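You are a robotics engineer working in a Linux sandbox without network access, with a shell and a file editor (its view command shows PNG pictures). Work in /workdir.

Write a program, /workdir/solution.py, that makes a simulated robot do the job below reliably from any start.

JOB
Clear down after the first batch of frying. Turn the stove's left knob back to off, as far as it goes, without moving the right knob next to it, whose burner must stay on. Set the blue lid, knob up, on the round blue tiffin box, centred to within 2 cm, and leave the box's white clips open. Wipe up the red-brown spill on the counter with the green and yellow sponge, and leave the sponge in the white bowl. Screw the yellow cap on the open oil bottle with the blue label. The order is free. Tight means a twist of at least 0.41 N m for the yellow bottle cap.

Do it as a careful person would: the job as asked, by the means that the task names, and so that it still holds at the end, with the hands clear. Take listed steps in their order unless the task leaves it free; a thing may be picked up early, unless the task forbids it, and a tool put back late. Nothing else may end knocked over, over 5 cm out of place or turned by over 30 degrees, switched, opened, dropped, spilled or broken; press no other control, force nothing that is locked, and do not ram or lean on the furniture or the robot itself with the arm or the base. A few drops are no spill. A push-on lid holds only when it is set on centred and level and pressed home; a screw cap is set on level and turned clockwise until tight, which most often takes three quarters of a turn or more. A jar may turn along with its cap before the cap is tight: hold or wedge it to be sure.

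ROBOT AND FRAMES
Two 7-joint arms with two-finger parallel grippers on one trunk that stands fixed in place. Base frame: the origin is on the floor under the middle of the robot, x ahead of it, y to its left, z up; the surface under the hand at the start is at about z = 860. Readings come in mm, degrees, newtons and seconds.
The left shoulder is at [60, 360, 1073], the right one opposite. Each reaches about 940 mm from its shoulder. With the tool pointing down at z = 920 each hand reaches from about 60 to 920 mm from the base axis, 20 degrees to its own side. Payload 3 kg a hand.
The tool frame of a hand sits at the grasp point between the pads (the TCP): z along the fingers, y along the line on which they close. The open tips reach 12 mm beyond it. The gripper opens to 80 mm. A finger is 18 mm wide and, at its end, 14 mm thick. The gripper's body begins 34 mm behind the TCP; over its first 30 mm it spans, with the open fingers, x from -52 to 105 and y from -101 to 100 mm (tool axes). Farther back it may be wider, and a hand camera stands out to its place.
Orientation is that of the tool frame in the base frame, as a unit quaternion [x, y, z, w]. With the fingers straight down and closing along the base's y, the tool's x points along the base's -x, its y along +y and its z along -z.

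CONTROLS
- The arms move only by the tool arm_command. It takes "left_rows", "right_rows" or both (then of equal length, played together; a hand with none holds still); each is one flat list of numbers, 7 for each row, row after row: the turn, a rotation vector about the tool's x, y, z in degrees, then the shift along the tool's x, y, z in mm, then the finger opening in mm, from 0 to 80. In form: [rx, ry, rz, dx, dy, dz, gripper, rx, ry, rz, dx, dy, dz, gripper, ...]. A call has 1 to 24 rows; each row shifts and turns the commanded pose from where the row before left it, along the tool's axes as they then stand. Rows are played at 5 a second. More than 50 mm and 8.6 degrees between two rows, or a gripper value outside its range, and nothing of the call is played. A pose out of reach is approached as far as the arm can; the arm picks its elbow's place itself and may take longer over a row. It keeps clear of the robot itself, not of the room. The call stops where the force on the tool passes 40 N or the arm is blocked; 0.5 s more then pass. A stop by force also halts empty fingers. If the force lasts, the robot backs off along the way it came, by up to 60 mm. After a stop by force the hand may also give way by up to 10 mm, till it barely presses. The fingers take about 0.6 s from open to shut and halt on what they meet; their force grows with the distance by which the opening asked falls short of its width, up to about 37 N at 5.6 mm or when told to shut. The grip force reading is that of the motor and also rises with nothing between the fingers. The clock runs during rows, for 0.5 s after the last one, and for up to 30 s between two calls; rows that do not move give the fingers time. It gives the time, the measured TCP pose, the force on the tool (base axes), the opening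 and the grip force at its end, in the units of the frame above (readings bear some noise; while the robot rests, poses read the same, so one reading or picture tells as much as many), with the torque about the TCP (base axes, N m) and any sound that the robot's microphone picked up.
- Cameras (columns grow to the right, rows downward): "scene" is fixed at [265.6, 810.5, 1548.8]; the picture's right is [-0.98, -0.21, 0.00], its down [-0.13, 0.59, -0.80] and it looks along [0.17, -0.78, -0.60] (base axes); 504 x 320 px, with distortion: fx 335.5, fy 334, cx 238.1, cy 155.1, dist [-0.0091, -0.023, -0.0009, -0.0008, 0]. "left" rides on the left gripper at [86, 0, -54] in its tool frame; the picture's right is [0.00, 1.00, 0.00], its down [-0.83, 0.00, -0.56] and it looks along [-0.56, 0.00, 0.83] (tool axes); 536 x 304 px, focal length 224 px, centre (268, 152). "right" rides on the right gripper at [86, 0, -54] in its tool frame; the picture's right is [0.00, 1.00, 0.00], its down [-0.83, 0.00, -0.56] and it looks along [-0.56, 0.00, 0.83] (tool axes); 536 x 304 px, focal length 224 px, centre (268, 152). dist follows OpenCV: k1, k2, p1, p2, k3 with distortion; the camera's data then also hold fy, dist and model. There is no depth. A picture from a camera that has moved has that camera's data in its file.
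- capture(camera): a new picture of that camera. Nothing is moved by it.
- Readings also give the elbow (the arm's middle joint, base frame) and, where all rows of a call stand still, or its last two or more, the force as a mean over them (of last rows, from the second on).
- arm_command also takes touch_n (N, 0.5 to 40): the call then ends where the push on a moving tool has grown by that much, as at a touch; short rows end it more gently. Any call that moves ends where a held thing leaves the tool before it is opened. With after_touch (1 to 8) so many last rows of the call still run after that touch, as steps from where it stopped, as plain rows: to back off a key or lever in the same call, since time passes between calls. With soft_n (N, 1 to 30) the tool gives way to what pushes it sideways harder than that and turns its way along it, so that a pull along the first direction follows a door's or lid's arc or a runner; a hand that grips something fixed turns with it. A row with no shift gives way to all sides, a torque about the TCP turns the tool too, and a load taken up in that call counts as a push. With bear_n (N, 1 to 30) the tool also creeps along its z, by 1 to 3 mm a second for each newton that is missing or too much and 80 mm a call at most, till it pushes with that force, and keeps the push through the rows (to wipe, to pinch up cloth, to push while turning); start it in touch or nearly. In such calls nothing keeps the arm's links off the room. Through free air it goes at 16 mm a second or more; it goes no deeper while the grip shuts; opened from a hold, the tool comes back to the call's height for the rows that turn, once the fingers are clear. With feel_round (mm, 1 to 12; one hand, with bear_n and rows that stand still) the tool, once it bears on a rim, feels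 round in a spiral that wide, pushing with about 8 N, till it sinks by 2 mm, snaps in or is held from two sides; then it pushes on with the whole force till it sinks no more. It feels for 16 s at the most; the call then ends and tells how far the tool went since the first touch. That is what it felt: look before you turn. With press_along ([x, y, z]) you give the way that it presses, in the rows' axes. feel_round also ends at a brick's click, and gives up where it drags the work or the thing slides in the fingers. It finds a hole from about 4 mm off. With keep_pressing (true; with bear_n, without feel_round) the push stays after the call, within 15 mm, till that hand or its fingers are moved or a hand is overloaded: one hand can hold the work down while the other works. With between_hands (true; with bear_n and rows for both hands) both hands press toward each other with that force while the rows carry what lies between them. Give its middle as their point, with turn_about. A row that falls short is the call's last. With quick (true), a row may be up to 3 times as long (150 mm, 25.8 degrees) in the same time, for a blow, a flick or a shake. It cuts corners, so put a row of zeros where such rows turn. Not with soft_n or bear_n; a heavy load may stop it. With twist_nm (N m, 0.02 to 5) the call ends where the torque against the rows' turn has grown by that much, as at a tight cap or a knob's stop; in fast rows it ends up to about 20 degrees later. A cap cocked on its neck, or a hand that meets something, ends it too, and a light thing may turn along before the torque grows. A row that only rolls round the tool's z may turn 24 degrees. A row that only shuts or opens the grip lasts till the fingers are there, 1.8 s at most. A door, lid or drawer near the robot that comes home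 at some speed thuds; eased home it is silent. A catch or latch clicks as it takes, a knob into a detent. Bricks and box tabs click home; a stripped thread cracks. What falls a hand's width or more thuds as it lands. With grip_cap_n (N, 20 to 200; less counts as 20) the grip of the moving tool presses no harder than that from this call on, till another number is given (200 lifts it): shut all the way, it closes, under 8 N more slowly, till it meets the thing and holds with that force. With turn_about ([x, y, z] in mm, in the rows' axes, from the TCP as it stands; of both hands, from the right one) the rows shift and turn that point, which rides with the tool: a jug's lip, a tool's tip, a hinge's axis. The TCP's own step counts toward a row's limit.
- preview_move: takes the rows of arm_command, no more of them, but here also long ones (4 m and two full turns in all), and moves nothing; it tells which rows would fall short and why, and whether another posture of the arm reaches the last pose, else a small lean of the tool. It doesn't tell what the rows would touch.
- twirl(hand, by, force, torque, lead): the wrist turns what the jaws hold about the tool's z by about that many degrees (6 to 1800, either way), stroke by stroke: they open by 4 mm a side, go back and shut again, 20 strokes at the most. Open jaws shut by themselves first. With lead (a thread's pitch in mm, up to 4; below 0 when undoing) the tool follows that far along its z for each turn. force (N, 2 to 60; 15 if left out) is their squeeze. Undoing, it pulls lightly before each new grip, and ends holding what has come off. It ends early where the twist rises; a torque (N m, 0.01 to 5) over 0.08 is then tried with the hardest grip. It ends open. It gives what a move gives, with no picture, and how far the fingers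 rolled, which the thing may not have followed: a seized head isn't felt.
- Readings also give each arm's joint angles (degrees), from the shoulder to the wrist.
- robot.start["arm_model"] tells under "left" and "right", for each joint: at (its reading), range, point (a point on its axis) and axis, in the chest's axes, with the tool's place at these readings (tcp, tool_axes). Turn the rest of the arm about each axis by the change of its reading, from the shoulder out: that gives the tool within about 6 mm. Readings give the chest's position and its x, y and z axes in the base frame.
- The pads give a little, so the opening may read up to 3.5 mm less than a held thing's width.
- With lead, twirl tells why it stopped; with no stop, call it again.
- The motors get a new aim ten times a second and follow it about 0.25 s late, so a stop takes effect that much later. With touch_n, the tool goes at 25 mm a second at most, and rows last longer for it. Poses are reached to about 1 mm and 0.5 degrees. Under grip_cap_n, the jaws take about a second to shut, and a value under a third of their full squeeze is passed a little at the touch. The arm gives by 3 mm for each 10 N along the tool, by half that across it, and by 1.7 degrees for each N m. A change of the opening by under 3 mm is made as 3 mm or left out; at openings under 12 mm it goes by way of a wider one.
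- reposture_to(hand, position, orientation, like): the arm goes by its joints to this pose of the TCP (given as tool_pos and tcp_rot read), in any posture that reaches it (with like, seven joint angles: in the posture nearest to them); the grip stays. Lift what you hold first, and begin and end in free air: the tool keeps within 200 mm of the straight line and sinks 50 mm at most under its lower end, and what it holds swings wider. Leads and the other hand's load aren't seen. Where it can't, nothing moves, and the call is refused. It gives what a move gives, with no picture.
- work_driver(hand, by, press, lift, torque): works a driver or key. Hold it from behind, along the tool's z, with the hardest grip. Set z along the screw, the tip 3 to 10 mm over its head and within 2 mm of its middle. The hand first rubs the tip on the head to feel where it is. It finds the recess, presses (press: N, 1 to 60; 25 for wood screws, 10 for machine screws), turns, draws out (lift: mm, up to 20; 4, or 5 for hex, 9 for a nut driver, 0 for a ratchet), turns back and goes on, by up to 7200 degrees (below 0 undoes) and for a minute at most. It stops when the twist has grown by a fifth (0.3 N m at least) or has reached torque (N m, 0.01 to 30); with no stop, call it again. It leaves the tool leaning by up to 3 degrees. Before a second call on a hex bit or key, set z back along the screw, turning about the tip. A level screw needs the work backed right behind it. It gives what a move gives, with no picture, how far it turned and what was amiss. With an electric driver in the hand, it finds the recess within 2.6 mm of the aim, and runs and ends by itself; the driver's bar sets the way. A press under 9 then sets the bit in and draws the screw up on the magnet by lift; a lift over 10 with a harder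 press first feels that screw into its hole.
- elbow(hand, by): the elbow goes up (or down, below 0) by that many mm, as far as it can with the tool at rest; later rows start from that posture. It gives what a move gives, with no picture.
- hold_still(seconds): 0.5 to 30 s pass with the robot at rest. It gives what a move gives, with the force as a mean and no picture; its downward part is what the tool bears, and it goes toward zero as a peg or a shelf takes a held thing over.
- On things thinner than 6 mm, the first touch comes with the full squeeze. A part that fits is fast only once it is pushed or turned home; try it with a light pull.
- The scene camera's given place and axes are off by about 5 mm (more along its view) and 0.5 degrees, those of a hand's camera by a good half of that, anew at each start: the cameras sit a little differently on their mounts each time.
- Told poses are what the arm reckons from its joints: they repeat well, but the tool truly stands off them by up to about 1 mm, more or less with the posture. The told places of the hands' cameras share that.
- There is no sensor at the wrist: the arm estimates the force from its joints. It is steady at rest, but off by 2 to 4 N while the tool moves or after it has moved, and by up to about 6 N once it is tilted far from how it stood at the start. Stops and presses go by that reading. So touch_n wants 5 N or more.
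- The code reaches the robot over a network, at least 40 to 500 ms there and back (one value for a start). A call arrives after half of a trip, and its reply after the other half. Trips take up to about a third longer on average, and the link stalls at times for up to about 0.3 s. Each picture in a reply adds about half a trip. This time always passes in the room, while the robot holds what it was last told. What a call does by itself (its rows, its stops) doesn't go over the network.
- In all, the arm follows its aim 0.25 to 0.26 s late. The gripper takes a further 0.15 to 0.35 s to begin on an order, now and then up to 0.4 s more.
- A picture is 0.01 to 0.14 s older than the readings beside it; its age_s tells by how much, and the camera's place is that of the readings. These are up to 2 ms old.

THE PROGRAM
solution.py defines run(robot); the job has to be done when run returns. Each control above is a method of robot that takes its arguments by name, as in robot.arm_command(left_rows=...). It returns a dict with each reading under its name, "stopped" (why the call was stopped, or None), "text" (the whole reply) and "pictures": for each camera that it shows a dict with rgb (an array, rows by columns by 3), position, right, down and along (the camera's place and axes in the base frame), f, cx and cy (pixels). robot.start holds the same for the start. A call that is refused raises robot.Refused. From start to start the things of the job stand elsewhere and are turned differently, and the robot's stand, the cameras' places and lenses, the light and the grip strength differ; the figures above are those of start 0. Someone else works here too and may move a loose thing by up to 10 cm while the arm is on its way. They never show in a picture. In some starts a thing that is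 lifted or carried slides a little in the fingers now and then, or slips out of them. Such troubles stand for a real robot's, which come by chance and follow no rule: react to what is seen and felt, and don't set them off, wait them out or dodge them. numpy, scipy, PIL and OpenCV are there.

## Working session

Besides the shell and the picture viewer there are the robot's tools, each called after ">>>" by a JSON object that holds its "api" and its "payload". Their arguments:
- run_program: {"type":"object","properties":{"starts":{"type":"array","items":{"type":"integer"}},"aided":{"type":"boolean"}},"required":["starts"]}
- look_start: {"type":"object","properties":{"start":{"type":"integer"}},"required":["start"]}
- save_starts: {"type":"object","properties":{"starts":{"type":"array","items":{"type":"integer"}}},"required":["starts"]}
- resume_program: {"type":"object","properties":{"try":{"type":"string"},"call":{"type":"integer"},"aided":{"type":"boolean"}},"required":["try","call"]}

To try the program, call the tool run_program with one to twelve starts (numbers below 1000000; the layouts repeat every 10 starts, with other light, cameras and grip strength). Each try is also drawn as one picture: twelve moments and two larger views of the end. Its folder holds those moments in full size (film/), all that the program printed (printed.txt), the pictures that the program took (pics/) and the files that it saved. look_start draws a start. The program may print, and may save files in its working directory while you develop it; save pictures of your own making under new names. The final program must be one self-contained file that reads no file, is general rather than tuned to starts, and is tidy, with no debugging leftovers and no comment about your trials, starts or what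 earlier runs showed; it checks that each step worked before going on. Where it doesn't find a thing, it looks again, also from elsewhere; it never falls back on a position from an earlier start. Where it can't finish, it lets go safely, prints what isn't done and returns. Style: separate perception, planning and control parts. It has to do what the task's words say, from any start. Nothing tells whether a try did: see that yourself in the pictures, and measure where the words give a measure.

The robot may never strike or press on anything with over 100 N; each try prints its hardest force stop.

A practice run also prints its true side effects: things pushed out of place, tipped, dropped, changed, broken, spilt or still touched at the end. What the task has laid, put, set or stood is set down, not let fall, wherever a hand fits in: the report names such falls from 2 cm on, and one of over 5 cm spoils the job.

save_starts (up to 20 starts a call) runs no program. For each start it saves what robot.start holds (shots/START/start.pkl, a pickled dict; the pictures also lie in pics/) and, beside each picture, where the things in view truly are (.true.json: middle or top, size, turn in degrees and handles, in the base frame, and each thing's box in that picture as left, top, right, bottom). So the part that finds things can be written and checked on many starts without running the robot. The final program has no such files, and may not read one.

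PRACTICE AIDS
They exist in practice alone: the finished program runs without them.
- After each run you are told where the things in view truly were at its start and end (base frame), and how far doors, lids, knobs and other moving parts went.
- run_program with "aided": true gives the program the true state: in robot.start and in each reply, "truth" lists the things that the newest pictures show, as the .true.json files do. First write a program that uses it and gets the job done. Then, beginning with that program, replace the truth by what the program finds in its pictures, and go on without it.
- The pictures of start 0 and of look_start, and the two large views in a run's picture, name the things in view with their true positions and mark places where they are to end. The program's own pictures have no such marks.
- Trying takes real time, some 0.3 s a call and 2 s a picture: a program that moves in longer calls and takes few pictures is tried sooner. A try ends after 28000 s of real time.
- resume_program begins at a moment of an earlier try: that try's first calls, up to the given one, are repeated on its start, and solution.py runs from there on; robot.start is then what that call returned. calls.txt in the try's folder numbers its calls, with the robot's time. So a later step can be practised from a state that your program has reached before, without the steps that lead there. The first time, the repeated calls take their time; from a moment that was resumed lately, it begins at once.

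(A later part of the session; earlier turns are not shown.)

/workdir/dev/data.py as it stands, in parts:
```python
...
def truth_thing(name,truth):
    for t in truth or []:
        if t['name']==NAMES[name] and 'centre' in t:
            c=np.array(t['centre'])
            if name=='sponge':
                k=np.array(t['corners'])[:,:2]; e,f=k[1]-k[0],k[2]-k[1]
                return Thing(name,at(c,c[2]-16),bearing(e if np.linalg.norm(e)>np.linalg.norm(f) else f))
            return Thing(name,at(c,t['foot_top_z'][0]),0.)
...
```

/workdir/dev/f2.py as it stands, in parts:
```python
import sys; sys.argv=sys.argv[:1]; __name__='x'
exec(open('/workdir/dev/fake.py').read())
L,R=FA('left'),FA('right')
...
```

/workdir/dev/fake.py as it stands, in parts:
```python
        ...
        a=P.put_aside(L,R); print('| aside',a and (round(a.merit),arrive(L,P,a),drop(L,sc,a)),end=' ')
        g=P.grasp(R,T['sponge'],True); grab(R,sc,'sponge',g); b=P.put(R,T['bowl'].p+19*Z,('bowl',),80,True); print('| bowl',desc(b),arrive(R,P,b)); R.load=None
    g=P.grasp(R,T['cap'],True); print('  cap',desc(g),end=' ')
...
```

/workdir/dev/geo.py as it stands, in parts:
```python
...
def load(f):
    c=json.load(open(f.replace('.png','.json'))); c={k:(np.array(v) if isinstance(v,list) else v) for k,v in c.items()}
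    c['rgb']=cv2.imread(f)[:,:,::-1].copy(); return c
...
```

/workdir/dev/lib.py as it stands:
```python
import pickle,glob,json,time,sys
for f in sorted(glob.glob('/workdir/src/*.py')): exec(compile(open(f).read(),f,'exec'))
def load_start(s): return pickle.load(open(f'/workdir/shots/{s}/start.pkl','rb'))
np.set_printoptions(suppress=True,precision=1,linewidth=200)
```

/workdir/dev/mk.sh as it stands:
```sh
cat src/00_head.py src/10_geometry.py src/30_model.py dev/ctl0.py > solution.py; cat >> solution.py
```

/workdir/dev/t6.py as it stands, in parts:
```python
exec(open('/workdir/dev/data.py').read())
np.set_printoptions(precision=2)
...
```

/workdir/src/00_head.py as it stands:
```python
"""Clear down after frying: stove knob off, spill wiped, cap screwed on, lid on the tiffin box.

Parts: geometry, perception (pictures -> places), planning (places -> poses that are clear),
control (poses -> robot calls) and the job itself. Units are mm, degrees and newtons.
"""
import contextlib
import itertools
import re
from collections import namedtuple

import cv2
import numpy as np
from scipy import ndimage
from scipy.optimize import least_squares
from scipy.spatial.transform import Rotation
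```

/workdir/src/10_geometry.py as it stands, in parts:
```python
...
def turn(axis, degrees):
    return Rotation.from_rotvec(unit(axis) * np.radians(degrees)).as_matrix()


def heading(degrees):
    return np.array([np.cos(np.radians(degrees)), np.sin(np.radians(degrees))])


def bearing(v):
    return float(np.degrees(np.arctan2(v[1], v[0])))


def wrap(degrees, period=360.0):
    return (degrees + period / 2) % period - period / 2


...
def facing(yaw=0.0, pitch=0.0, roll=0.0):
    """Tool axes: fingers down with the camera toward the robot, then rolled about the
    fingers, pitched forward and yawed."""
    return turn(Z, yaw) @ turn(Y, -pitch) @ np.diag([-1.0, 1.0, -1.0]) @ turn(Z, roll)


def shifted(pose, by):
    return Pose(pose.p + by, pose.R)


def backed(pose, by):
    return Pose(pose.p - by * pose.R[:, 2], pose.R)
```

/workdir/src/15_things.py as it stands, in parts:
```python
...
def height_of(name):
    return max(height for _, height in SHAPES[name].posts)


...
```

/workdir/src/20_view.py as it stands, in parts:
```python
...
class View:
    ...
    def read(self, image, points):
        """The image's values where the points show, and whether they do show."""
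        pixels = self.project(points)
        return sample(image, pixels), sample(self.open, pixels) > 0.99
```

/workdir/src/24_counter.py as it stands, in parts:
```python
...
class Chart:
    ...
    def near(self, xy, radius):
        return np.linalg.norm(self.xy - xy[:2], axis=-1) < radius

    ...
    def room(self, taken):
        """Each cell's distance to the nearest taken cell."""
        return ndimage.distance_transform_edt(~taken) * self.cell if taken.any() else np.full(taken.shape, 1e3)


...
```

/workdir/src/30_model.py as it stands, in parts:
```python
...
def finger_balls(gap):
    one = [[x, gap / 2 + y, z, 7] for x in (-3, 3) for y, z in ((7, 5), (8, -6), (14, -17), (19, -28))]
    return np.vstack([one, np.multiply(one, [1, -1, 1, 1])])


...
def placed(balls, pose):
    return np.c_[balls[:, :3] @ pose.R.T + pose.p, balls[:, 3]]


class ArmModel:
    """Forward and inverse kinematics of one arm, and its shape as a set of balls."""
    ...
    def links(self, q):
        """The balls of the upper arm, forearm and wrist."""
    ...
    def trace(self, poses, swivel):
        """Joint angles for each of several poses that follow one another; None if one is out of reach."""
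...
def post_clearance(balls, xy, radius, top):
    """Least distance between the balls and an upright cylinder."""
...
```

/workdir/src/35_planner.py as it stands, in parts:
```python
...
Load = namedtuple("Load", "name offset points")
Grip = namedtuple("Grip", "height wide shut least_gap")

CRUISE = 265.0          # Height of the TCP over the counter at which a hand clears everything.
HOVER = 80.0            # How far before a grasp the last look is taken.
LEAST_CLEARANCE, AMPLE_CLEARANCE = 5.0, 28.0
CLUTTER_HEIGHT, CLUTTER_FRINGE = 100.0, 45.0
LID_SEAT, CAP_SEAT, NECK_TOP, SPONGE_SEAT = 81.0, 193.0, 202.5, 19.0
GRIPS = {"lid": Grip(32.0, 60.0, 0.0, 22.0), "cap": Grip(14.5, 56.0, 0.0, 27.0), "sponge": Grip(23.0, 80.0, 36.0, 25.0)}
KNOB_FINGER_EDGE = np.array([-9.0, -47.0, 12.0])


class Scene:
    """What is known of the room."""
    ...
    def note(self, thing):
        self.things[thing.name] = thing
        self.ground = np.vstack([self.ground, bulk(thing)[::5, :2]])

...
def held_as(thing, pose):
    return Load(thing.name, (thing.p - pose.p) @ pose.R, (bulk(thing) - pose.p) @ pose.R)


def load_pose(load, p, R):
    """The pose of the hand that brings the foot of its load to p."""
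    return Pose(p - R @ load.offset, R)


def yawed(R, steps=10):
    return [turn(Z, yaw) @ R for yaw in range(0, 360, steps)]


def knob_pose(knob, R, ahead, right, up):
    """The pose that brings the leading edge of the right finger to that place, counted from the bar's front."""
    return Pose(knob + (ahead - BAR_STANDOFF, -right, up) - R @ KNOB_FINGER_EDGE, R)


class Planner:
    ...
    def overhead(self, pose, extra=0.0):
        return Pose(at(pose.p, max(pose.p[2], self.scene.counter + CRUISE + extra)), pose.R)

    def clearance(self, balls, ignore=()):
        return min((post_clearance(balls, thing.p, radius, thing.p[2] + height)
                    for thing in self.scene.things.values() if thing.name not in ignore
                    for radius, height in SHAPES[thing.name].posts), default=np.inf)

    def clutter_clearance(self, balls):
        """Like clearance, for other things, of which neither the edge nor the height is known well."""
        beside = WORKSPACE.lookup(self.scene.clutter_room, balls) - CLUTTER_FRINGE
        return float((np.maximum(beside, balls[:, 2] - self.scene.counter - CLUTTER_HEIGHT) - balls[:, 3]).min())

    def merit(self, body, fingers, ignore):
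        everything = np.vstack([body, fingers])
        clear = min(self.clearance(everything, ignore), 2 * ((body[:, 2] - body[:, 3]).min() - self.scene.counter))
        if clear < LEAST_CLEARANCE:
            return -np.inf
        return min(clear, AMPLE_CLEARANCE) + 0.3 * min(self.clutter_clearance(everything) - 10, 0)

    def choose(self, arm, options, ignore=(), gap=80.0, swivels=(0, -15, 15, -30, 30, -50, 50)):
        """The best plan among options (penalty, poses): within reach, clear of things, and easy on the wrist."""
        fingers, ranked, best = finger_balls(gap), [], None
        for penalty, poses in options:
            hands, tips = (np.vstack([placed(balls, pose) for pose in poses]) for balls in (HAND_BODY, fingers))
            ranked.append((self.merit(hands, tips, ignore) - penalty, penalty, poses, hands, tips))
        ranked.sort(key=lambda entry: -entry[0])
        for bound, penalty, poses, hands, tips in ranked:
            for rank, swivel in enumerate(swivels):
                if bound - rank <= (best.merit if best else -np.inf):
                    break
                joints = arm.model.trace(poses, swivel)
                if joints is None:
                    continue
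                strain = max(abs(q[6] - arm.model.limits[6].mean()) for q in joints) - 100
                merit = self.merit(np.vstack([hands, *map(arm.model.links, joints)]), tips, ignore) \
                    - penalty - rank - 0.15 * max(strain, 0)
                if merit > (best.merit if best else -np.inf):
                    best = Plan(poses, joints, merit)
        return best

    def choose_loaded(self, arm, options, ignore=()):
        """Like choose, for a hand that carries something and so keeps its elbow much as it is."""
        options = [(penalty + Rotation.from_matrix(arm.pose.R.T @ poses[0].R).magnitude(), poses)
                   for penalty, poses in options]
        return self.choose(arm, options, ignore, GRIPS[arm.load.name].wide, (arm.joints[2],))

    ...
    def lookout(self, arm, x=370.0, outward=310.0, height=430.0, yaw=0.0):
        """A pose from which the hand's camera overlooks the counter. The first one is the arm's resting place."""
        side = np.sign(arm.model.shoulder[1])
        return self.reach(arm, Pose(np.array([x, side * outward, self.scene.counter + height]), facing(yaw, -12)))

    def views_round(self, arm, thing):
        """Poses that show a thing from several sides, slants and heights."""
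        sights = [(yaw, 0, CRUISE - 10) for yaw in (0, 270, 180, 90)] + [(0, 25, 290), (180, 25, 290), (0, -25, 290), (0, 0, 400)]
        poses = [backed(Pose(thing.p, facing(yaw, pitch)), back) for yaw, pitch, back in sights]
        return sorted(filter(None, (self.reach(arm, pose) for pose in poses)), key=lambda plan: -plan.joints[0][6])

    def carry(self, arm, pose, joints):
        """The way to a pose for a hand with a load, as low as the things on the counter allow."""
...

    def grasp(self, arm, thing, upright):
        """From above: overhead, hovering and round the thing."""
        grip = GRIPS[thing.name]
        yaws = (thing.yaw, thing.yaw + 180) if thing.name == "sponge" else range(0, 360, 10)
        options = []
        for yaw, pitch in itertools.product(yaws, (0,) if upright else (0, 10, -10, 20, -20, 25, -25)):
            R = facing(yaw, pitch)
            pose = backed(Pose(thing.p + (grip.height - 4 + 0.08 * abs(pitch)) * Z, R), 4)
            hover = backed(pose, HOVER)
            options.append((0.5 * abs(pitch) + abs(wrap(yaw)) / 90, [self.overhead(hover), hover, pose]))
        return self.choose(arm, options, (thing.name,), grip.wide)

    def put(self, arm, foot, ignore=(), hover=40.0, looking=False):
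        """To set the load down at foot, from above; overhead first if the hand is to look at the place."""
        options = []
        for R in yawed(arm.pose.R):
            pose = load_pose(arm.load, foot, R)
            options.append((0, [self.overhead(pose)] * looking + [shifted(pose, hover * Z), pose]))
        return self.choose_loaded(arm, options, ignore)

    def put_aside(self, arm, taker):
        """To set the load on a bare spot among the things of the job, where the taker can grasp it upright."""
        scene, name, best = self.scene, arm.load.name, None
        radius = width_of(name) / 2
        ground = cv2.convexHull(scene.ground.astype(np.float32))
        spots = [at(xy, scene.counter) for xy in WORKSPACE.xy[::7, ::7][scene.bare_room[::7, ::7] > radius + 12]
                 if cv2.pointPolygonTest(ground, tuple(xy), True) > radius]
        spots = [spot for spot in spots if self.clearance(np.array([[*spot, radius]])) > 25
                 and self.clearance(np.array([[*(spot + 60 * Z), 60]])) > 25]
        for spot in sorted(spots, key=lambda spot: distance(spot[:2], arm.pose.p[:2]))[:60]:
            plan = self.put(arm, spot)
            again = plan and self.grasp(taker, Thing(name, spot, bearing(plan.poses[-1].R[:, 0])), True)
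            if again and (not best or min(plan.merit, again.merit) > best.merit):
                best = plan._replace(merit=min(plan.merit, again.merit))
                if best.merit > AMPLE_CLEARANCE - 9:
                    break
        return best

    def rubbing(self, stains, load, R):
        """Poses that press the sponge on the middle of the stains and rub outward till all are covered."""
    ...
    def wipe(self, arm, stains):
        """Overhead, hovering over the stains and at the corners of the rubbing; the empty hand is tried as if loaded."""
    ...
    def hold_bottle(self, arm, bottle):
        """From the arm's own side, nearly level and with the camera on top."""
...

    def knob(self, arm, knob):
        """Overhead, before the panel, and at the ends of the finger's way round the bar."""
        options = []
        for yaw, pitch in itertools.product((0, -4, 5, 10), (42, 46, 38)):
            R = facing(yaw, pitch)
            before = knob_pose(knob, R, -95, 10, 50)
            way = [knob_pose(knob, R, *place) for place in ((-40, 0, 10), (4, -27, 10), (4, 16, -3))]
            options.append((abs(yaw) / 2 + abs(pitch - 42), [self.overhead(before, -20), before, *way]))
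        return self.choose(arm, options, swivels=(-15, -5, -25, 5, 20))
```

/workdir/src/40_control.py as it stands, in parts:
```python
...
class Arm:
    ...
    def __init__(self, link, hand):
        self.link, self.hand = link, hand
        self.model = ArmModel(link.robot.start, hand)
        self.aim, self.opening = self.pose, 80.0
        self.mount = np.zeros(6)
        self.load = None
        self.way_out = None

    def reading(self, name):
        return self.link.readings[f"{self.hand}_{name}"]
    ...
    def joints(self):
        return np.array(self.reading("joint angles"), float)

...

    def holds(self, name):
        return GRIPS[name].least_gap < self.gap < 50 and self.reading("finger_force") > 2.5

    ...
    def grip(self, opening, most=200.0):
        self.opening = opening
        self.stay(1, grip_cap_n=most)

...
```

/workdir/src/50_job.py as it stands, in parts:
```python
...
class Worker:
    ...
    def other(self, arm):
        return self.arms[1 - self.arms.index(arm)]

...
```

```bash
cd /workdir; python - <<'E'
import re
p='src/35_planner.py'; s=open(p).read()
s=s.replace('''    def put_aside(self, arm, taker):''','''    def put_in_bowl(self, arm, bowl):
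        """Like put, but the hand may lean to reach, and its body stays over the rim."""
        options = []
        for R, lean in itertools.product(yawed(arm.pose.R), (0, 10, -10, 20, -20, 28, -28)):
            pose = load_pose(arm.load, bowl.p + SPONGE_SEAT * Z, R @ turn(Y, lean))
            body = placed(HAND_BODY, pose)
            pose = shifted(pose, max(0, bowl.p[2] + height_of("bowl") + 6 - (body[:, 2] - body[:, 3]).min()) * Z)
            options.append((0.3 * abs(lean), [self.overhead(pose), shifted(pose, 80 * Z), pose]))
        return self.choose_loaded(arm, options, ("bowl",))

    def put_aside(self, arm, taker):''')
open(p,'w').write(s)
p='dev/fake.py'; s=open(p).read()
s=s.replace("P.put(R,T['bowl'].p+19*Z,('bowl',),80,True)","P.put_in_bowl(R,T['bowl'])")
open(p,'w').write(s)
E
python dev/fake.py 0 1 2 3 4 > dev/o1.txt 2>&1 & python dev/fake.py 5 6 7 8 9 > dev/o2.txt 2>&1; wait; cat dev/o1.txt dev/o2.txt
```

```text
L0 cal 7 7 | knob m27 yaw0 tilt42 J3=-15 J4=42 J7=36
  sponge m16 yaw-167 tilt0 J3=0 J4=149 J7=-113 | wipe R None L m9 yaw-90 tilt0 J3=0 J4=126 J7=-49 z1068 | aside (25, 'z923', array([540.,   1.])) | bowl m25 yaw90 tilt10 J3=0 J4=169 J7=-76 z1108
  cap m-2 yaw-130 tilt0 J3=0 J4=166 J7=-188 | hold m28 yaw90 tilt85 J3=0 J4=137 J7=23 | screw m28 yaw160 tilt0 J3=0 J4=141 J7=-125
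  lid m18 yaw0 tilt20 J3=0 J4=165 J7=6 -> m28 yaw0 tilt20 J3=0 J4=98 J7=11 z1016 5s
L1 cal 8 7 | knob m27 yaw0 tilt42 J3=-15 J4=57 J7=32
  sponge m11 yaw13 tilt0 J3=0 J4=159 J7=61 | wipe R m28 yaw60 tilt0 J3=0 J4=122 J7=-20 L m23 yaw-70 tilt0 J3=0 J4=132 J7=-32 z928 | aside (27, 'z923', array([498.,  22.])) | bowl m28 yaw110 tilt0 J3=0 J4=167 J7=-119 z1028
  cap None -> m6 yaw-100 tilt25 J3=0 J4=144 J7=-198 20 z916 [372.   1.] Traceback (most recent call last):
  File "/workdir/dev/fake.py", line 36, in <module>
    grab(R,sc,'cap',g); w=P.put(R,T['bottle'].p+(0,-150,202),hover=50); arrive(R,P,w); print('| hold',desc(P.hold_bottle(L,T['bottle'])),'| screw',desc(P.put(R,T['bottle'].p+202*Z,('bottle',),40))); R.load=None
                                                                        ~~~~~~^^^^^^^
  File "/workdir/dev/fake.py", line 19, in arrive
    w=P.carry(a,p.poses[0],p.joints[0]); a.pose=p.poses[0]; a.joints=p.joints[0]; return 'z%.0f'%w[0].p[2]
                ^^^^^^^
AttributeError: 'NoneType' object has no attribute 'poses'
L5 cal 7 7 | knob m27 yaw0 tilt42 J3=-15 J4=57 J7=32
  sponge m28 yaw-38 tilt0 J3=0 J4=156 J7=3 | wipe R m28 yaw60 tilt0 J3=0 J4=122 J7=-20 L m28 yaw-60 tilt0 J3=0 J4=132 J7=-22 z928 | aside (27, 'z923', array([498.,  22.])) | bowl m28 yaw120 tilt0 J3=0 J4=167 J7=-123 z1008
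  cap None -> m4 yaw-100 tilt25 J3=0 J4=144 J7=-198 22 z916 [351.  22.] Traceback (most recent call last):
  File "/workdir/dev/fake.py", line 36, in <module>
    grab(R,sc,'cap',g); w=P.put(R,T['bottle'].p+(0,-150,202),hover=50); arrive(R,P,w); print('| hold',desc(P.hold_bottle(L,T['bottle'])),'| screw',desc(P.put(R,T['bottle'].p+202*Z,('bottle',),40))); R.load=None
                                                                        ~~~~~~^^^^^^^
  File "/workdir/dev/fake.py", line 19, in arrive
    w=P.carry(a,p.poses[0],p.joints[0]); a.pose=p.poses[0]; a.joints=p.joints[0]; return 'z%.0f'%w[0].p[2]
                ^^^^^^^
AttributeError: 'NoneType' object has no attribute 'poses'
```

```bash
cd /workdir; python - <<'E'
p='src/35_planner.py'; s=open(p).read()
s=s.replace('''    def merit(self, body, fingers, ignore):
        everything = np.vstack([body, fingers])
        clear = min(self.clearance(everything, ignore), 2 * ((body[:, 2] - body[:, 3]).min() - self.scene.counter))
''','''    def merit(self, body, fingers, ignore, other_arm=None):
        everything = np.vstack([body, fingers])
        clear = min(self.clearance(everything, ignore), 2 * ((body[:, 2] - body[:, 3]).min() - self.scene.counter))
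        if other_arm is not None:
            clear = min(clear, (cdist(body[:, :3], other_arm[:, :3]) - body[:, 3:] - other_arm[:, 3]).min())
''')
s=s.replace('''        fingers, ranked, best = finger_balls(gap), [], None
''','''        fingers, other_arm, ranked, best = finger_balls(gap), arm.other.balls(), [], None
''')
s=s.replace('''tips, ignore) \\
                    - penalty''','''tips, ignore, other_arm) \\
                    - penalty''')
s=s.replace('''    def grasp(self, arm, thing, upright):''','''    def stand_by(self, arm):
        """Where a hand with a load is out of the other's way."""
        place = np.array([400.0, 330.0 * np.sign(arm.model.shoulder[1]), self.scene.counter + CRUISE + 40])
        return self.choose_loaded(arm, [(0, [Pose(place, R)]) for R in yawed(arm.pose.R)])

    def grasp(self, arm, thing, upright):''')
s=s.replace("(0,) if upright else (0, 10, -10, 20, -20, 25, -25)):","(0,) if upright else grip.leans):")
s=s.replace('''Grip = namedtuple("Grip", "height wide shut least_gap")''','''Grip = namedtuple("Grip", "height wide shut least_gap leans")''')
s=s.replace('''GRIPS = {"lid": Grip(32.0, 60.0, 0.0, 22.0), "cap": Grip(14.5, 56.0, 0.0, 27.0), "sponge": Grip(23.0, 80.0, 36.0, 25.0)}''','''GRIPS = {"lid": Grip(32.0, 60.0, 0.0, 22.0, (0, 10, -10, 20, -20, 28, -28)),
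         "cap": Grip(14.5, 56.0, 0.0, 27.0, (0, 12, -12, 25, -25, 38, -38)),
         "sponge": Grip(23.0, 80.0, 36.0, 25.0, (0, 12, -12, 25, -25, 38, -38))}''')
s=s.replace('''    def put(self, arm, foot''','''    def first_grasp(self, arm, thing, upright):
        """The hand that is to take up a thing meant for this one, and whether it has to set it aside first."""
        direct = self.grasp(arm, thing, upright)
        if direct and direct.merit > FAIR_MERIT:
            return arm, False
        ways = [(direct.merit + 6, arm, False)] if direct else []
        ways += [(plan.merit, helper, True) for helper in (arm, arm.other) if (plan := self.grasp(helper, thing, False))]
        return max(ways, key=lambda way: way[0])[1:] if ways else (None, False)

    def put(self, arm, foot''')
s=s.replace("LEAST_CLEARANCE, AMPLE_CLEARANCE = 5.0, 28.0","LEAST_CLEARANCE, FAIR_MERIT, AMPLE_CLEARANCE = 5.0, 9.0, 28.0")
open(p,'w').write(s)
p='src/00_head.py'; s=open(p).read()
s=s.replace("from scipy.spatial.transform","from scipy.spatial.distance import cdist\nfrom scipy.spatial.transform")
open(p,'w').write(s)
p='src/40_control.py'; s=open(p).read()
s=s.replace('''        self.way_out = None
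''','''        self.way_out = None
        self.other = None
''')
s=s.replace('''    def holds(self, name):''','''    def balls(self):
        return np.vstack([self.model.links(self.joints), placed(HAND_BODY, self.pose)])

    def holds(self, name):''')
open(p,'w').write(s)
E
cat > dev/fake.py <<'E'
exec(open('/workdir/dev/data.py').read())
LAY={0:(0,(325,308),(626,216),(319,7),(406,-117),(385,-388)),1:(50,(320,211),(570,243),(318,76),(314,-173),(396,-414)),2:(100,(455,273),(762,283),(387,59),(436,-71),(345,-338)),3:(100,(386,390),(730,315),(362,72),(412,-147),(410,-331)),4:(0,(349,285),(568,132),(275,72),(454,-218),(397,-372)),5:(50,(309,357),(668,266),(365,98),(314,-169),(400,-380)),6:(100,(314,291),(515,253),(320,96),(475,-112),(380,-330)),7:(100,(385,274),(599,272),(311,110),(358,-104),(318,-315)),8:(100,(401,318),(658,301),(306,165),(400,-71),(380,-330)),9:(100,(441,279),(428,489),(364,93),(451,-49),(330,-183))}
class FA:
    def __init__(s,h): s.hand=h; s.model=ArmModel(load_start(0),h); s.load=None; s.joints=s.model.rest; s.pose=s.model.tool
    balls=Arm.balls
def world(l):
    off,lid,box,sp,bo,bw=LAY[l]; sc=Scene(860.); yaw=0
    for f in glob.glob(f'shots/*{l}/pics/*.true.json'):
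        T=truth_thing('sponge',json.load(open(f))['things'])
        if T: yaw=T.yaw
    for n,p in (('lid',lid),('box',box),('sponge',sp),('bottle',bo),('bowl',bw),('cap',(320,-130+off))): sc.note(Thing(n,at(p,860),yaw if n=='sponge' else 0.))
    sc.clutter_room=WORKSPACE.room(WORKSPACE.near(np.array([685,-240+off]),95)); sc.bare_room=sc.clutter_room
    sc.knob=np.array([944,5+off,906.]); sc.spill=np.array([498,-21.+off]); return sc
def desc(p):
    if not p: return 'None'
    R=p.poses[-1].R; return 'm%.0f yaw%.0f tilt%.0f J3=%.0f J4=%.0f J7=%.0f'%(p.merit,wrap(bearing(R[:,1])-90),np.degrees(np.arccos(-R[2,2])),*p.joints[-1][[2,3,6]])
def grab(a,sc,n,p):
    a.pose=backed(p.poses[-1],45); a.joints=p.joints[-1]; a.load=held_as(sc.things.pop(n),p.poses[-1])
def arrive(a,P,p,i=0):
    w=P.carry(a,p.poses[0],p.joints[0]) if a.load else p.poses; a.pose=p.poses[i]; a.joints=p.joints[i]; return 'z%.0f'%w[0].p[2]
def drop(a,sc,p):
    q=p.poses[-1]; n=a.load.name; sc.things[n]=Thing(n,q.p+q.R@a.load.offset,bearing(q.R[:,0])); a.load=None; return sc.things[n].p[:2].round()
def rest(a,P): a.load=None; arrive(a,P,P.lookout(a))
def fetch(a,P,n,upright=True):
    sc=P.scene; T=sc.things
    h,aside=(a.other,True) if a.other.load else P.first_grasp(a,T[n],upright)
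    if aside:
        if not h.load: g=P.grasp(h,T[n],False); print('via',h.hand,desc(g),end=' '); grab(h,sc,n,g)
        b=P.put_aside(h,a); print('aside',round(b.merit),arrive(h,P,b),drop(h,sc,b),end=' '); rest(h,P)
    g=P.grasp(a,T[n],upright); print(a.hand,n,desc(g),end=' | '); grab(a,sc,n,g)
L,R=FA('left'),FA('right'); L.other,R.other=R,L
if __name__=='__main__':
  for l in map(int,sys.argv[1:] or range(10)):
    t=time.time(); sc=world(l); P=Planner(sc); T=sc.things; rest(L,P); rest(R,P)
    print(f'L{l} cal',len(P.views_round(L,T['lid'])),len(P.views_round(R,T['bowl'])),'| knob',desc(P.knob(L,sc.knob)))
    st=sc.spill+np.array([heading(a)*(27,38) for a in range(0,360,30)])
    print('  wipe R',desc(P.wipe(R,st)),end=' | '); fetch(L,P,'sponge')
    w=P.wipe(L,st); print('wipe',desc(w),arrive(L,P,w)); print(end='  ')
    fetch(R,P,'sponge'); b=P.put_in_bowl(R,T['bowl']); print('bowl',desc(b),arrive(R,P,b)); rest(R,P); print(end='  ')
    fetch(R,P,'cap'); w=P.stand_by(R); arrive(R,P,w); h=P.hold_bottle(L,T['bottle']); arrive(L,P,h,-1); print('hold',desc(h),'| screw',desc(P.put(R,T['bottle'].p+202*Z,('bottle',),40))); rest(R,P); rest(L,P); print(end='  ')
    fetch(L,P,'lid',False); b=P.put(L,T['box'].p+81*Z,('box',),110,True); print('->',desc(b),b and arrive(L,P,b),'%.0fs'%(time.time()-t))
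E
python dev/fake.py 0 1 2 3 4 > dev/o1.txt 2>&1 & python dev/fake.py 5 6 7 8 9 > dev/o2.txt 2>&1; wait; cat dev/o1.txt dev/o2.txt
```

```text
L0 cal 7 7 | knob m27 yaw0 tilt42 J3=-15 J4=42 J7=36
  wipe R None | left sponge m16 yaw-167 tilt0 J3=0 J4=149 J7=-113 | wipe m9 yaw-90 tilt0 J3=0 J4=126 J7=-49 z1068
  Traceback (most recent call last):
  File "/workdir/dev/fake.py", line 39, in <module>
    fetch(R,P,'sponge'); b=P.put_in_bowl(R,T['bowl']); print('bowl',desc(b),arrive(R,P,b)); rest(R,P); print(end='  ')
    ~~~~~^^^^^^^^^^^^^^
  File "/workdir/dev/fake.py", line 29, in fetch
    b=P.put_aside(h,a); print('aside',round(b.merit),arrive(h,P,b),drop(h,sc,b),end=' '); rest(h,P)
                                            ^^^^^^^
AttributeError: 'NoneType' object has no attribute 'merit'
L5 cal 7 7 | knob m27 yaw0 tilt42 J3=-15 J4=57 J7=32
  wipe R m28 yaw60 tilt0 J3=0 J4=122 J7=-20 | left sponge m28 yaw-38 tilt0 J3=0 J4=156 J7=3 | wipe m28 yaw-60 tilt0 J3=0 J4=132 J7=-22 z928
  Traceback (most recent call last):
  File "/workdir/dev/fake.py", line 39, in <module>
    fetch(R,P,'sponge'); b=P.put_in_bowl(R,T['bowl']); print('bowl',desc(b),arrive(R,P,b)); rest(R,P); print(end='  ')
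    ~~~~~^^^^^^^^^^^^^^
  File "/workdir/dev/fake.py", line 29, in fetch
    b=P.put_aside(h,a); print('aside',round(b.merit),arrive(h,P,b),drop(h,sc,b),end=' '); rest(h,P)
                                            ^^^^^^^
AttributeError: 'NoneType' object has no attribute 'merit'
```

```bash
cd /workdir; python - <<'E'
p='src/35_planner.py'; s=open(p).read()
s=s.replace("arm.other.balls(), [], None","arm.other.parked, [], None")
open(p,'w').write(s)
p='src/40_control.py'; s=open(p).read()
s=s.replace('''    def balls(self):
        return np.vstack([self.model.links(self.joints), placed(HAND_BODY, self.pose)])
''','''    def park(self):
        """Marks the room that the arm now takes up as the room that the other one has to keep out of."""
        self.parked = np.vstack([self.model.links(self.joints), placed(HAND_BODY, self.pose)])
''')
s=s.replace('''        self.other = None
''','''        self.other = None
        self.parked = None
''')
open(p,'w').write(s)
p='dev/fake.py'; s=open(p).read()
s=s.replace("s.pose=s.model.tool\n    balls=Arm.balls","s.pose=s.model.tool; s.parked=None\n    park=Arm.park")
s=s.replace("arrive(a,P,P.lookout(a))","a.other.parked=None if a.other.parked is None or a.other.pose.p[2]<1200 else a.other.parked; arrive(a,P,P.lookout(a)); a.park()")
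s=s.replace("arrive(R,P,w); h=P.hold_bottle(L,T['bottle']); arrive(L,P,h,-1);","arrive(R,P,w); R.park(); h=P.hold_bottle(L,T['bottle']); arrive(L,P,h,-1); L.park();")
open(p,'w').write(s)
E
python dev/fake.py 0 1 2 3 4 > dev/o1.txt 2>&1 & python dev/fake.py 5 6 7 8 9 > dev/o2.txt 2>&1; wait; cat dev/o1.txt dev/o2.txt
```

```text
L0 cal 7 7 | knob m27 yaw0 tilt42 J3=-15 J4=42 J7=36
  wipe R None | left sponge m16 yaw-167 tilt0 J3=0 J4=149 J7=-113 | wipe m9 yaw-90 tilt0 J3=0 J4=126 J7=-49 z1068
  aside 25 z923 [540.   1.] right sponge m25 yaw90 tilt0 J3=0 J4=116 J7=-53 | bowl m25 yaw90 tilt10 J3=0 J4=169 J7=-76 z1108
  via left m4 yaw-130 tilt0 J3=0 J4=126 J7=-68 aside 27 z1054 [309. -41.] right cap m27 yaw0 tilt0 J3=0 J4=155 J7=52 | hold m28 yaw90 tilt85 J3=0 J4=137 J7=23 | screw m28 yaw0 tilt0 J3=0 J4=141 J7=35
  left lid m18 yaw0 tilt20 J3=0 J4=165 J7=6 | -> m28 yaw0 tilt20 J3=0 J4=98 J7=11 z1016 10s
L1 cal 8 7 | knob m27 yaw0 tilt42 J3=-15 J4=57 J7=32
  wipe R m28 yaw60 tilt0 J3=0 J4=122 J7=-20 | left sponge m11 yaw13 tilt0 J3=0 J4=159 J7=61 | wipe m23 yaw-70 tilt0 J3=0 J4=132 J7=-32 z928
  aside 27 z923 [498.  22.] right sponge m27 yaw110 tilt0 J3=0 J4=121 J7=-69 | bowl m28 yaw110 tilt0 J3=0 J4=167 J7=-119 z1028
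  via left m14 yaw-90 tilt25 J3=0 J4=142 J7=-90 aside 20 z916 [372.   1.] right cap m20 yaw10 tilt0 J3=50 J4=141 J7=53 | Traceback (most recent call last):
  File "/workdir/dev/fake.py", line 40, in <module>
    fetch(R,P,'cap'); w=P.stand_by(R); arrive(R,P,w); R.park(); h=P.hold_bottle(L,T['bottle']); arrive(L,P,h,-1); L.park(); print('hold',desc(h),'| screw',desc(P.put(R,T['bottle'].p+202*Z,('bottle',),40))); rest(R,P); rest(L,P); print(end='  ')
                                       ~~~~~~^^^^^^^
  File "/workdir/dev/fake.py", line 20, in arrive
    w=P.carry(a,p.poses[0],p.joints[0]) if a.load else p.poses; a.pose=p.poses[i]; a.joints=p.joints[i]; return 'z%.0f'%w[0].p[2]
                ^^^^^^^
AttributeError: 'NoneType' object has no attribute 'poses'
L5 cal 7 7 | knob m27 yaw0 tilt42 J3=-15 J4=57 J7=32
  wipe R m28 yaw60 tilt0 J3=0 J4=122 J7=-20 | left sponge m28 yaw-38 tilt0 J3=0 J4=156 J7=3 | wipe m28 yaw-60 tilt0 J3=0 J4=132 J7=-22 z928
  aside 27 z923 [498.  22.] right sponge m27 yaw120 tilt0 J3=0 J4=121 J7=-79 | bowl m28 yaw120 tilt0 J3=0 J4=167 J7=-123 z1008
  via left m13 yaw-90 tilt25 J3=0 J4=142 J7=-90 aside 22 z916 [351.  22.] right cap m22 yaw20 tilt0 J3=50 J4=141 J7=47 | Traceback (most recent call last):
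  File "/workdir/dev/fake.py", line 40, in <module>
    fetch(R,P,'cap'); w=P.stand_by(R); arrive(R,P,w); R.park(); h=P.hold_bottle(L,T['bottle']); arrive(L,P,h,-1); L.park(); print('hold',desc(h),'| screw',desc(P.put(R,T['bottle'].p+202*Z,('bottle',),40))); rest(R,P); rest(L,P); print(end='  ')
                                       ~~~~~~^^^^^^^
  File "/workdir/dev/fake.py", line 20, in arrive
    w=P.carry(a,p.poses[0],p.joints[0]) if a.load else p.poses; a.pose=p.poses[i]; a.joints=p.joints[i]; return 'z%.0f'%w[0].p[2]
                ^^^^^^^
AttributeError: 'NoneType' object has no attribute 'poses'
```

```bash
cd /workdir; python - <<'E'
p='src/35_planner.py'; s=open(p).read()
s=s.replace("GRIPS[arm.load.name].wide, (arm.joints[2],))","GRIPS[arm.load.name].wide, arm.joints[2] * np.array([1, 0.5, 0]))")
open(p,'w').write(s)
E
python dev/fake.py 1 2 3 4 > dev/o1.txt 2>&1 & python dev/fake.py 5 6 7 8 9 > dev/o2.txt 2>&1; wait; cat dev/o1.txt dev/o2.txt
```

```text
L1 cal 8 7 | knob m27 yaw0 tilt42 J3=-15 J4=57 J7=32
  wipe R m28 yaw60 tilt0 J3=0 J4=122 J7=-20 | left sponge m11 yaw13 tilt0 J3=0 J4=159 J7=61 | wipe m23 yaw-70 tilt0 J3=0 J4=132 J7=-32 z928
  aside 27 z923 [498.  22.] right sponge m27 yaw110 tilt0 J3=0 J4=121 J7=-69 | bowl m28 yaw110 tilt0 J3=0 J4=167 J7=-119 z1028
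  via left m14 yaw-90 tilt25 J3=0 J4=142 J7=-90 aside 20 z916 [372.   1.] right cap m20 yaw10 tilt0 J3=50 J4=141 J7=53 | hold m28 yaw90 tilt85 J3=0 J4=140 J7=18 | screw m28 yaw10 tilt0 J3=25 J4=156 J7=9
  left lid m23 yaw0 tilt10 J3=0 J4=168 J7=22 | -> m28 yaw0 tilt10 J3=0 J4=122 J7=11 z1017 27s
L2 cal 8 7 | knob None
  wipe R None | left sponge m27 yaw-117 tilt0 J3=0 J4=148 J7=-75 | wipe m28 yaw-120 tilt0 J3=0 J4=137 J7=-89 z928
  aside 19 z923 [519.  85.] right sponge m19 yaw60 tilt0 J3=30 J4=106 J7=-2 | bowl m24 yaw30 tilt10 J3=30 J4=169 J7=-32 z1128
  right cap m28 yaw0 tilt0 J3=0 J4=153 J7=52 | hold m28 yaw90 tilt85 J3=0 J4=138 J7=25 | screw m28 yaw0 tilt0 J3=0 J4=132 J7=38
  left lid m28 yaw0 tilt0 J3=0 J4=155 J7=12 | -> m28 yaw0 tilt0 J3=0 J4=86 J7=6 z1017 2s
L3 cal 7 7 | knob m15 yaw0 tilt42 J3=-15 J4=65 J7=26
  wipe R m28 yaw60 tilt0 J3=0 J4=114 J7=-17 | left sponge m27 yaw-51 tilt0 J3=0 J4=153 J7=-7 | wipe m28 yaw-60 tilt0 J3=0 J4=138 J7=-27 z928
  aside 27 z923 [498.  85.] right sponge m27 yaw120 tilt0 J3=0 J4=111 J7=-75 | bowl m28 yaw120 tilt0 J3=0 J4=165 J7=-115 z1128
  right cap m14 yaw0 tilt0 J3=0 J4=153 J7=52 | hold m28 yaw90 tilt85 J3=0 J4=133 J7=24 | screw m28 yaw0 tilt0 J3=0 J4=143 J7=31
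  left lid m27 yaw0 tilt0 J3=-15 J4=169 J7=1 | -> m28 yaw0 tilt0 J3=-15 J4=96 J7=-1 z1017 3s
L4 cal 7 7 | knob m21 yaw-4 tilt42 J3=-25 J4=41 J7=22
  wipe R None | left sponge m27 yaw-104 tilt0 J3=0 J4=164 J7=-51 | wipe m2 yaw50 tilt0 J3=0 J4=117 J7=93 z968
  aside 24 z963 [435. -20.] right sponge m24 yaw10 tilt0 J3=-30 J4=136 J7=24 | bowl m28 yaw10 tilt0 J3=-30 J4=167 J7=1 z1128
  right cap m28 yaw0 tilt0 J3=0 J4=166 J7=42 | hold m28 yaw95 tilt85 J3=0 J4=118 J7=25 | screw m28 yaw0 tilt0 J3=0 J4=141 J7=20
  left lid m23 yaw0 tilt10 J3=0 J4=167 J7=11 | -> m28 yaw0 tilt10 J3=0 J4=115 J7=21 z1017 5s
L5 cal 7 7 | knob m27 yaw0 tilt42 J3=-15 J4=57 J7=32
  wipe R m28 yaw60 tilt0 J3=0 J4=122 J7=-20 | left sponge m28 yaw-38 tilt0 J3=0 J4=156 J7=3 | wipe m28 yaw-60 tilt0 J3=0 J4=132 J7=-22 z928
  aside 27 z923 [498.  22.] right sponge m27 yaw120 tilt0 J3=0 J4=121 J7=-79 | bowl m28 yaw120 tilt0 J3=0 J4=167 J7=-123 z1008
  via left m13 yaw-90 tilt25 J3=0 J4=142 J7=-90 aside 22 z916 [351.  22.] right cap m22 yaw20 tilt0 J3=50 J4=141 J7=47 | hold m28 yaw90 tilt85 J3=0 J4=141 J7=18 | screw m28 yaw20 tilt0 J3=25 J4=156 J7=-0
  left lid m18 yaw0 tilt20 J3=0 J4=169 J7=0 | -> m28 yaw0 tilt20 J3=0 J4=89 J7=7 z1016 34s
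L6 cal 7 7 | knob m27 yaw0 tilt42 J3=-15 J4=65 J7=26
  wipe R None | left sponge m27 yaw-94 tilt0 J3=0 J4=162 J7=-49 | wipe m2 yaw60 tilt0 J3=0 J4=130 J7=94 z968
  aside 22 z963 [456.  64.] right sponge m22 yaw40 tilt0 J3=-50 J4=119 J7=-16 | bowl m25 yaw40 tilt10 J3=-50 J4=162 J7=-8 z1128
  right cap m28 yaw0 tilt0 J3=0 J4=153 J7=52 | hold m27 yaw105 tilt85 J3=0 J4=133 J7=20 | screw m28 yaw0 tilt0 J3=0 J4=130 J7=31
  left lid m17 yaw20 tilt20 J3=0 J4=168 J7=20 | -> m28 yaw20 tilt20 J3=0 J4=127 J7=24 z1016 6s
L7 cal 7 7 | knob m27 yaw0 tilt42 J3=-15 J4=65 J7=26
  wipe R m28 yaw60 tilt0 J3=0 J4=114 J7=-17 | left sponge m27 yaw-101 tilt0 J3=0 J4=164 J7=-56 | wipe m22 yaw30 tilt0 J3=0 J4=131 J7=65 z928
  aside 28 z923 [498.  85.] right sponge m28 yaw20 tilt0 J3=0 J4=111 J7=25 | bowl m22 yaw20 tilt20 J3=0 J4=165 J7=-6 z1128
  via left m7 yaw-60 tilt25 J3=0 J4=157 J7=16 aside 23 z916 [288.  85.] right cap m23 yaw20 tilt0 J3=-50 J4=137 J7=25 | hold m28 yaw90 tilt85 J3=0 J4=145 J7=20 | screw m28 yaw20 tilt0 J3=-25 J4=145 J7=32
  left lid m28 yaw0 tilt0 J3=0 J4=168 J7=15 | -> m28 yaw0 tilt0 J3=0 J4=126 J7=9 z1017 23s
L8 cal 7 7 | knob m25 yaw0 tilt42 J3=-15 J4=65 J7=26
  wipe R m7 yaw50 tilt0 J3=0 J4=115 J7=-7 | via left m22 yaw-29 tilt12 J3=0 J4=163 J7=6 aside 25 z924 [309. 148.] left sponge m25 yaw-29 tilt0 J3=-30 J4=169 J7=24 | wipe m27 yaw-70 tilt0 J3=-30 J4=138 J7=-44 z928
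  aside 25 z923 [498.  85.] right sponge m25 yaw110 tilt0 J3=0 J4=111 J7=-65 | bowl m25 yaw110 tilt10 J3=0 J4=167 J7=-121 z1128
  right cap m9 yaw110 tilt0 J3=0 J4=153 J7=-58 | hold m28 yaw90 tilt85 J3=0 J4=144 J7=22 | screw m28 yaw110 tilt0 J3=0 J4=137 J7=-70
  left lid m28 yaw0 tilt0 J3=0 J4=166 J7=7 | -> m28 yaw0 tilt0 J3=0 J4=114 J7=6 z1017 3s
L9 cal 8 8 | knob m27 yaw0 tilt42 J3=-15 J4=65 J7=26
  wipe R None | left sponge m27 yaw-109 tilt0 J3=0 J4=156 J7=-68 | wipe m28 yaw-110 tilt0 J3=0 J4=137 J7=-79 z928
  aside 22 z923 [414. 127.] right sponge m22 yaw70 tilt0 J3=-50 J4=114 J7=-40 | bowl m25 yaw70 tilt10 J3=-50 J4=162 J7=-10 z1108
  right cap m18 yaw-50 tilt0 J3=0 J4=153 J7=102 | hold m28 yaw90 tilt85 J3=0 J4=138 J7=25 | screw m27 yaw-10 tilt0 J3=0 J4=127 J7=49
  left lid m27 yaw-50 tilt0 J3=0 J4=158 J7=-38 | -> m28 yaw-50 tilt0 J3=0 J4=155 J7=-69 z1017 2s
```

```bash
cd /workdir; cat > dev/f2.py <<'E'
import sys; sys.argv=sys.argv[:1]; __name__='x'
exec(open('/workdir/dev/fake.py').read())
def terms(P,arm,poses,joints,gap):
    body=np.vstack([placed(HAND_BODY,p) for p in poses]+([arm.model.links(q) for q in joints] if joints else [])+[placed(finger_balls(gap),p) for p in poses])
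    out={}
    for t in P.scene.things.values():
        for r,h in SHAPES[t.name].posts:
            c=post_clearance(body,t.p,r,t.p[2]+h)
            if c<28: out[f'{t.name}{r}']=round(c)
    out['clutter']=round(P.clutter_clearance(body)); return out
sc=world(2); P=Planner(sc); rest(L,P); rest(R,P)
Rk=facing(0,42)
for pl in ((-95,10,50),(-40,0,10),(4,-27,10),(4,16,-3)):
    p=knob_pose(sc.knob,Rk,*pl); print(pl,p.p,terms(P,L,[p],L.model.trace([p],-15),80))
for l in (0,4,6):
    sc=world(l); P=Planner(sc); rest(L,P); rest(R,P); fetch(L,P,'sponge'); print()
    st=sc.spill+np.array([heading(a)*(27,38) for a in range(0,360,30)])
    for yaw in range(-90,90,15):
        Rr=facing(yaw); poses=P.rubbing(st,L.load,Rr)[-8:-1:2]
        print(l,yaw,terms(P,L,poses,L.model.trace(poses,0),40))
    L.load=None
E
python dev/f2.py
```

```text
(-95, 10, 50) [809.3 142.  958.9] {'box69': 25, 'clutter': 50}
(-40, 0, 10) [864.3 152.  918.9] {'box69': -5, 'box112': -1, 'clutter': 70}
(4, -27, 10) [908.3 179.  918.9] {'box69': 19, 'box112': -23, 'clutter': 80}
(4, 16, -3) [908.3 136.  905.9] {'box69': 21, 'box112': 6, 'clutter': 51}
left sponge m16 yaw-167 tilt0 J3=0 J4=149 J7=-113 | 
0 -90 {'bottle36': 23, 'bottle32': 27, 'bottle26': 23, 'bottle17': 10, 'clutter': 56}
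0 -75 {'bottle36': -3, 'bottle32': 1, 'bottle26': 7, 'bottle17': 13, 'clutter': 71}
0 -60 {'bottle36': -26, 'bottle32': -22, 'bottle26': -16, 'bottle17': -7, 'clutter': 76}
0 -45 {'bottle36': -23, 'bottle32': -22, 'bottle26': -16, 'bottle17': -7, 'clutter': 79}
0 -30 {'bottle36': -28, 'bottle32': -25, 'bottle26': -19, 'bottle17': -10, 'clutter': 70}
0 -15 {'bottle36': -8, 'bottle32': -4, 'bottle26': 2, 'bottle17': 4, 'clutter': 66}
0 0 {'bottle36': 18, 'bottle32': 22, 'bottle26': 19, 'bottle17': 5, 'clutter': 38}
0 15 {'bottle36': -10, 'bottle32': -6, 'bottle26': 0, 'bottle17': 8, 'clutter': 22}
0 30 {'bottle36': -31, 'bottle32': -27, 'bottle26': -21, 'bottle17': -12, 'clutter': 22}
0 45 {'bottle36': -27, 'bottle32': -23, 'bottle26': -17, 'bottle17': -8, 'clutter': 23}
0 60 {'bottle36': -30, 'bottle32': -26, 'bottle26': -20, 'bottle17': -11, 'clutter': 26}
0 75 {'bottle36': -8, 'bottle32': -4, 'bottle26': 2, 'bottle17': 11, 'clutter': 35}
left sponge m27 yaw-104 tilt0 J3=0 J4=164 J7=-51 | 
4 -90 {'box69': -17, 'box112': 5, 'clutter': 56}
4 -75 {'box69': 4, 'box112': 1, 'clutter': 71}
4 -60 {'box69': -5, 'box112': -6, 'clutter': 76}
4 -45 {'box69': -25, 'box112': -12, 'clutter': 79}
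4 -30 {'box69': -23, 'box112': -12, 'clutter': 70}
4 -15 {'box69': -27, 'box112': -12, 'clutter': 66}
4 0 {'box69': -25, 'box112': -12, 'clutter': 38}
4 15 {'box69': 2, 'box112': -8, 'clutter': 22}
4 30 {'box69': 20, 'box112': 1, 'clutter': 22}
4 45 {'box69': 22, 'box112': 9, 'clutter': 23}
4 60 {'box112': 11, 'clutter': 26}
4 75 {'box112': 11, 'clutter': 35}
left sponge m27 yaw-94 tilt0 J3=0 J4=162 J7=-49 | 
6 -90 {'box69': -17, 'box112': 13, 'clutter': 56}
6 -75 {'box69': -16, 'box112': 13, 'clutter': 71}
6 -60 {'box69': 3, 'box112': 1, 'clutter': 76}
6 -45 {'box69': 7, 'box112': 1, 'clutter': 80}
6 -30 {'box69': -18, 'box112': -7, 'clutter': 71}
6 -15 {'box69': -20, 'box112': -8, 'bottle36': 25, 'clutter': 65}
6 0 {'box69': -20, 'box112': -8, 'bottle36': 23, 'bottle32': 27, 'clutter': 38}
6 15 {'box69': -22, 'box112': -9, 'clutter': 23}
6 30 {'box69': -1, 'box112': -3, 'clutter': 22}
6 45 {'box112': 1, 'clutter': 23}
6 60 {'box112': 11, 'clutter': 25}
6 75 {'box112': 11, 'bottle36': 27, 'clutter': 35}
```

```bash
cd /workdir; python - <<'E'
import json,glob
print({(t['name'][:5],t['now']) for f in glob.glob('shots/*/pics/*.true.json') for t in json.load(open(f))['things'] if 'knob' in t['name']})
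p='src/35_planner.py'; s=open(p).read()
s=s.replace("KNOB_FINGER_EDGE = np.array([-9.0, -47.0, 12.0])\n","")
s=s.replace('''def knob_pose(knob, R, ahead, right, up):
    """The pose that brings the leading edge of the right finger to that place, counted from the bar's front."""
    return Pose(knob + (ahead - BAR_STANDOFF, -right, up) - R @ KNOB_FINGER_EDGE, R)
''','''def knob_pose(knob, R, gap, ahead, right, up):
    """The pose that brings the front edge of the right fingertip to that place, counted from the bar's front."""
    return Pose(knob + (ahead - BAR_STANDOFF, -right, up) - R @ (-9, -7 - gap / 2, 12), R)
''')
a=s.index("    def knob(self, arm, knob):")
s=s[:a]+'''    def knob(self, arm, knob):
        """Overhead, before the panel, and at the ends of the finger's way round the bar; and the opening for it."""
        plans = []
        for gap in (80, 50, 24):
            options = []
            for yaw, pitch in itertools.product((0, -4, 5, 10), (42, 46, 38)):
                R = facing(yaw, pitch)
                before = knob_pose(knob, R, gap, -95, 10, 60)
                way = [knob_pose(knob, R, gap, *place) for place in ((-14, 0, 0), (4, -14, 10), (4, 16, -3))]
                options.append((abs(yaw) / 2 + abs(pitch - 42) + (80 - gap) / 15, [self.overhead(before, -20), before, *way]))
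            plans.append((self.choose(arm, options, gap=gap, swivels=(-15, -5, -25, 5, 20)), gap))
        return max(plans, key=lambda entry: entry[0].merit if entry[0] else -np.inf)
'''
open(p,'w').write(s)
p='dev/fake.py'; s=open(p).read()
s=s.replace("desc(P.knob(L,sc.knob)))","desc((k:=P.knob(L,sc.knob))[0]),k[1])")
open(p,'w').write(s)
E
cat > dev/f2.py <<'E'
import sys; sys.argv=sys.argv[:1]; __name__='x'
exec(open('/workdir/dev/fake.py').read())
for l in range(10):
    sc=world(l); P=Planner(sc); rest(L,P); rest(R,P); k=P.knob(L,sc.knob); print(l,desc(k[0]),k[1])
E
python dev/f2.py
```

```text
{('left ', 90.0), ('right', 90.0)}
0 m27 yaw0 tilt42 J3=-15 J4=42 J7=36 80
1 m27 yaw0 tilt42 J3=-15 J4=57 J7=32 80
2 m1 yaw0 tilt38 J3=-15 J4=57 J7=25 24
3 m25 yaw0 tilt42 J3=-15 J4=63 J7=28 50
4 m23 yaw-4 tilt42 J3=-25 J4=41 J7=22 80
5 m27 yaw0 tilt42 J3=-15 J4=57 J7=32 80
6 m27 yaw0 tilt42 J3=-15 J4=65 J7=26 80
7 m27 yaw0 tilt42 J3=-15 J4=65 J7=26 80
8 m25 yaw0 tilt42 J3=-25 J4=65 J7=14 80
9 m27 yaw0 tilt42 J3=-15 J4=65 J7=26 80
```

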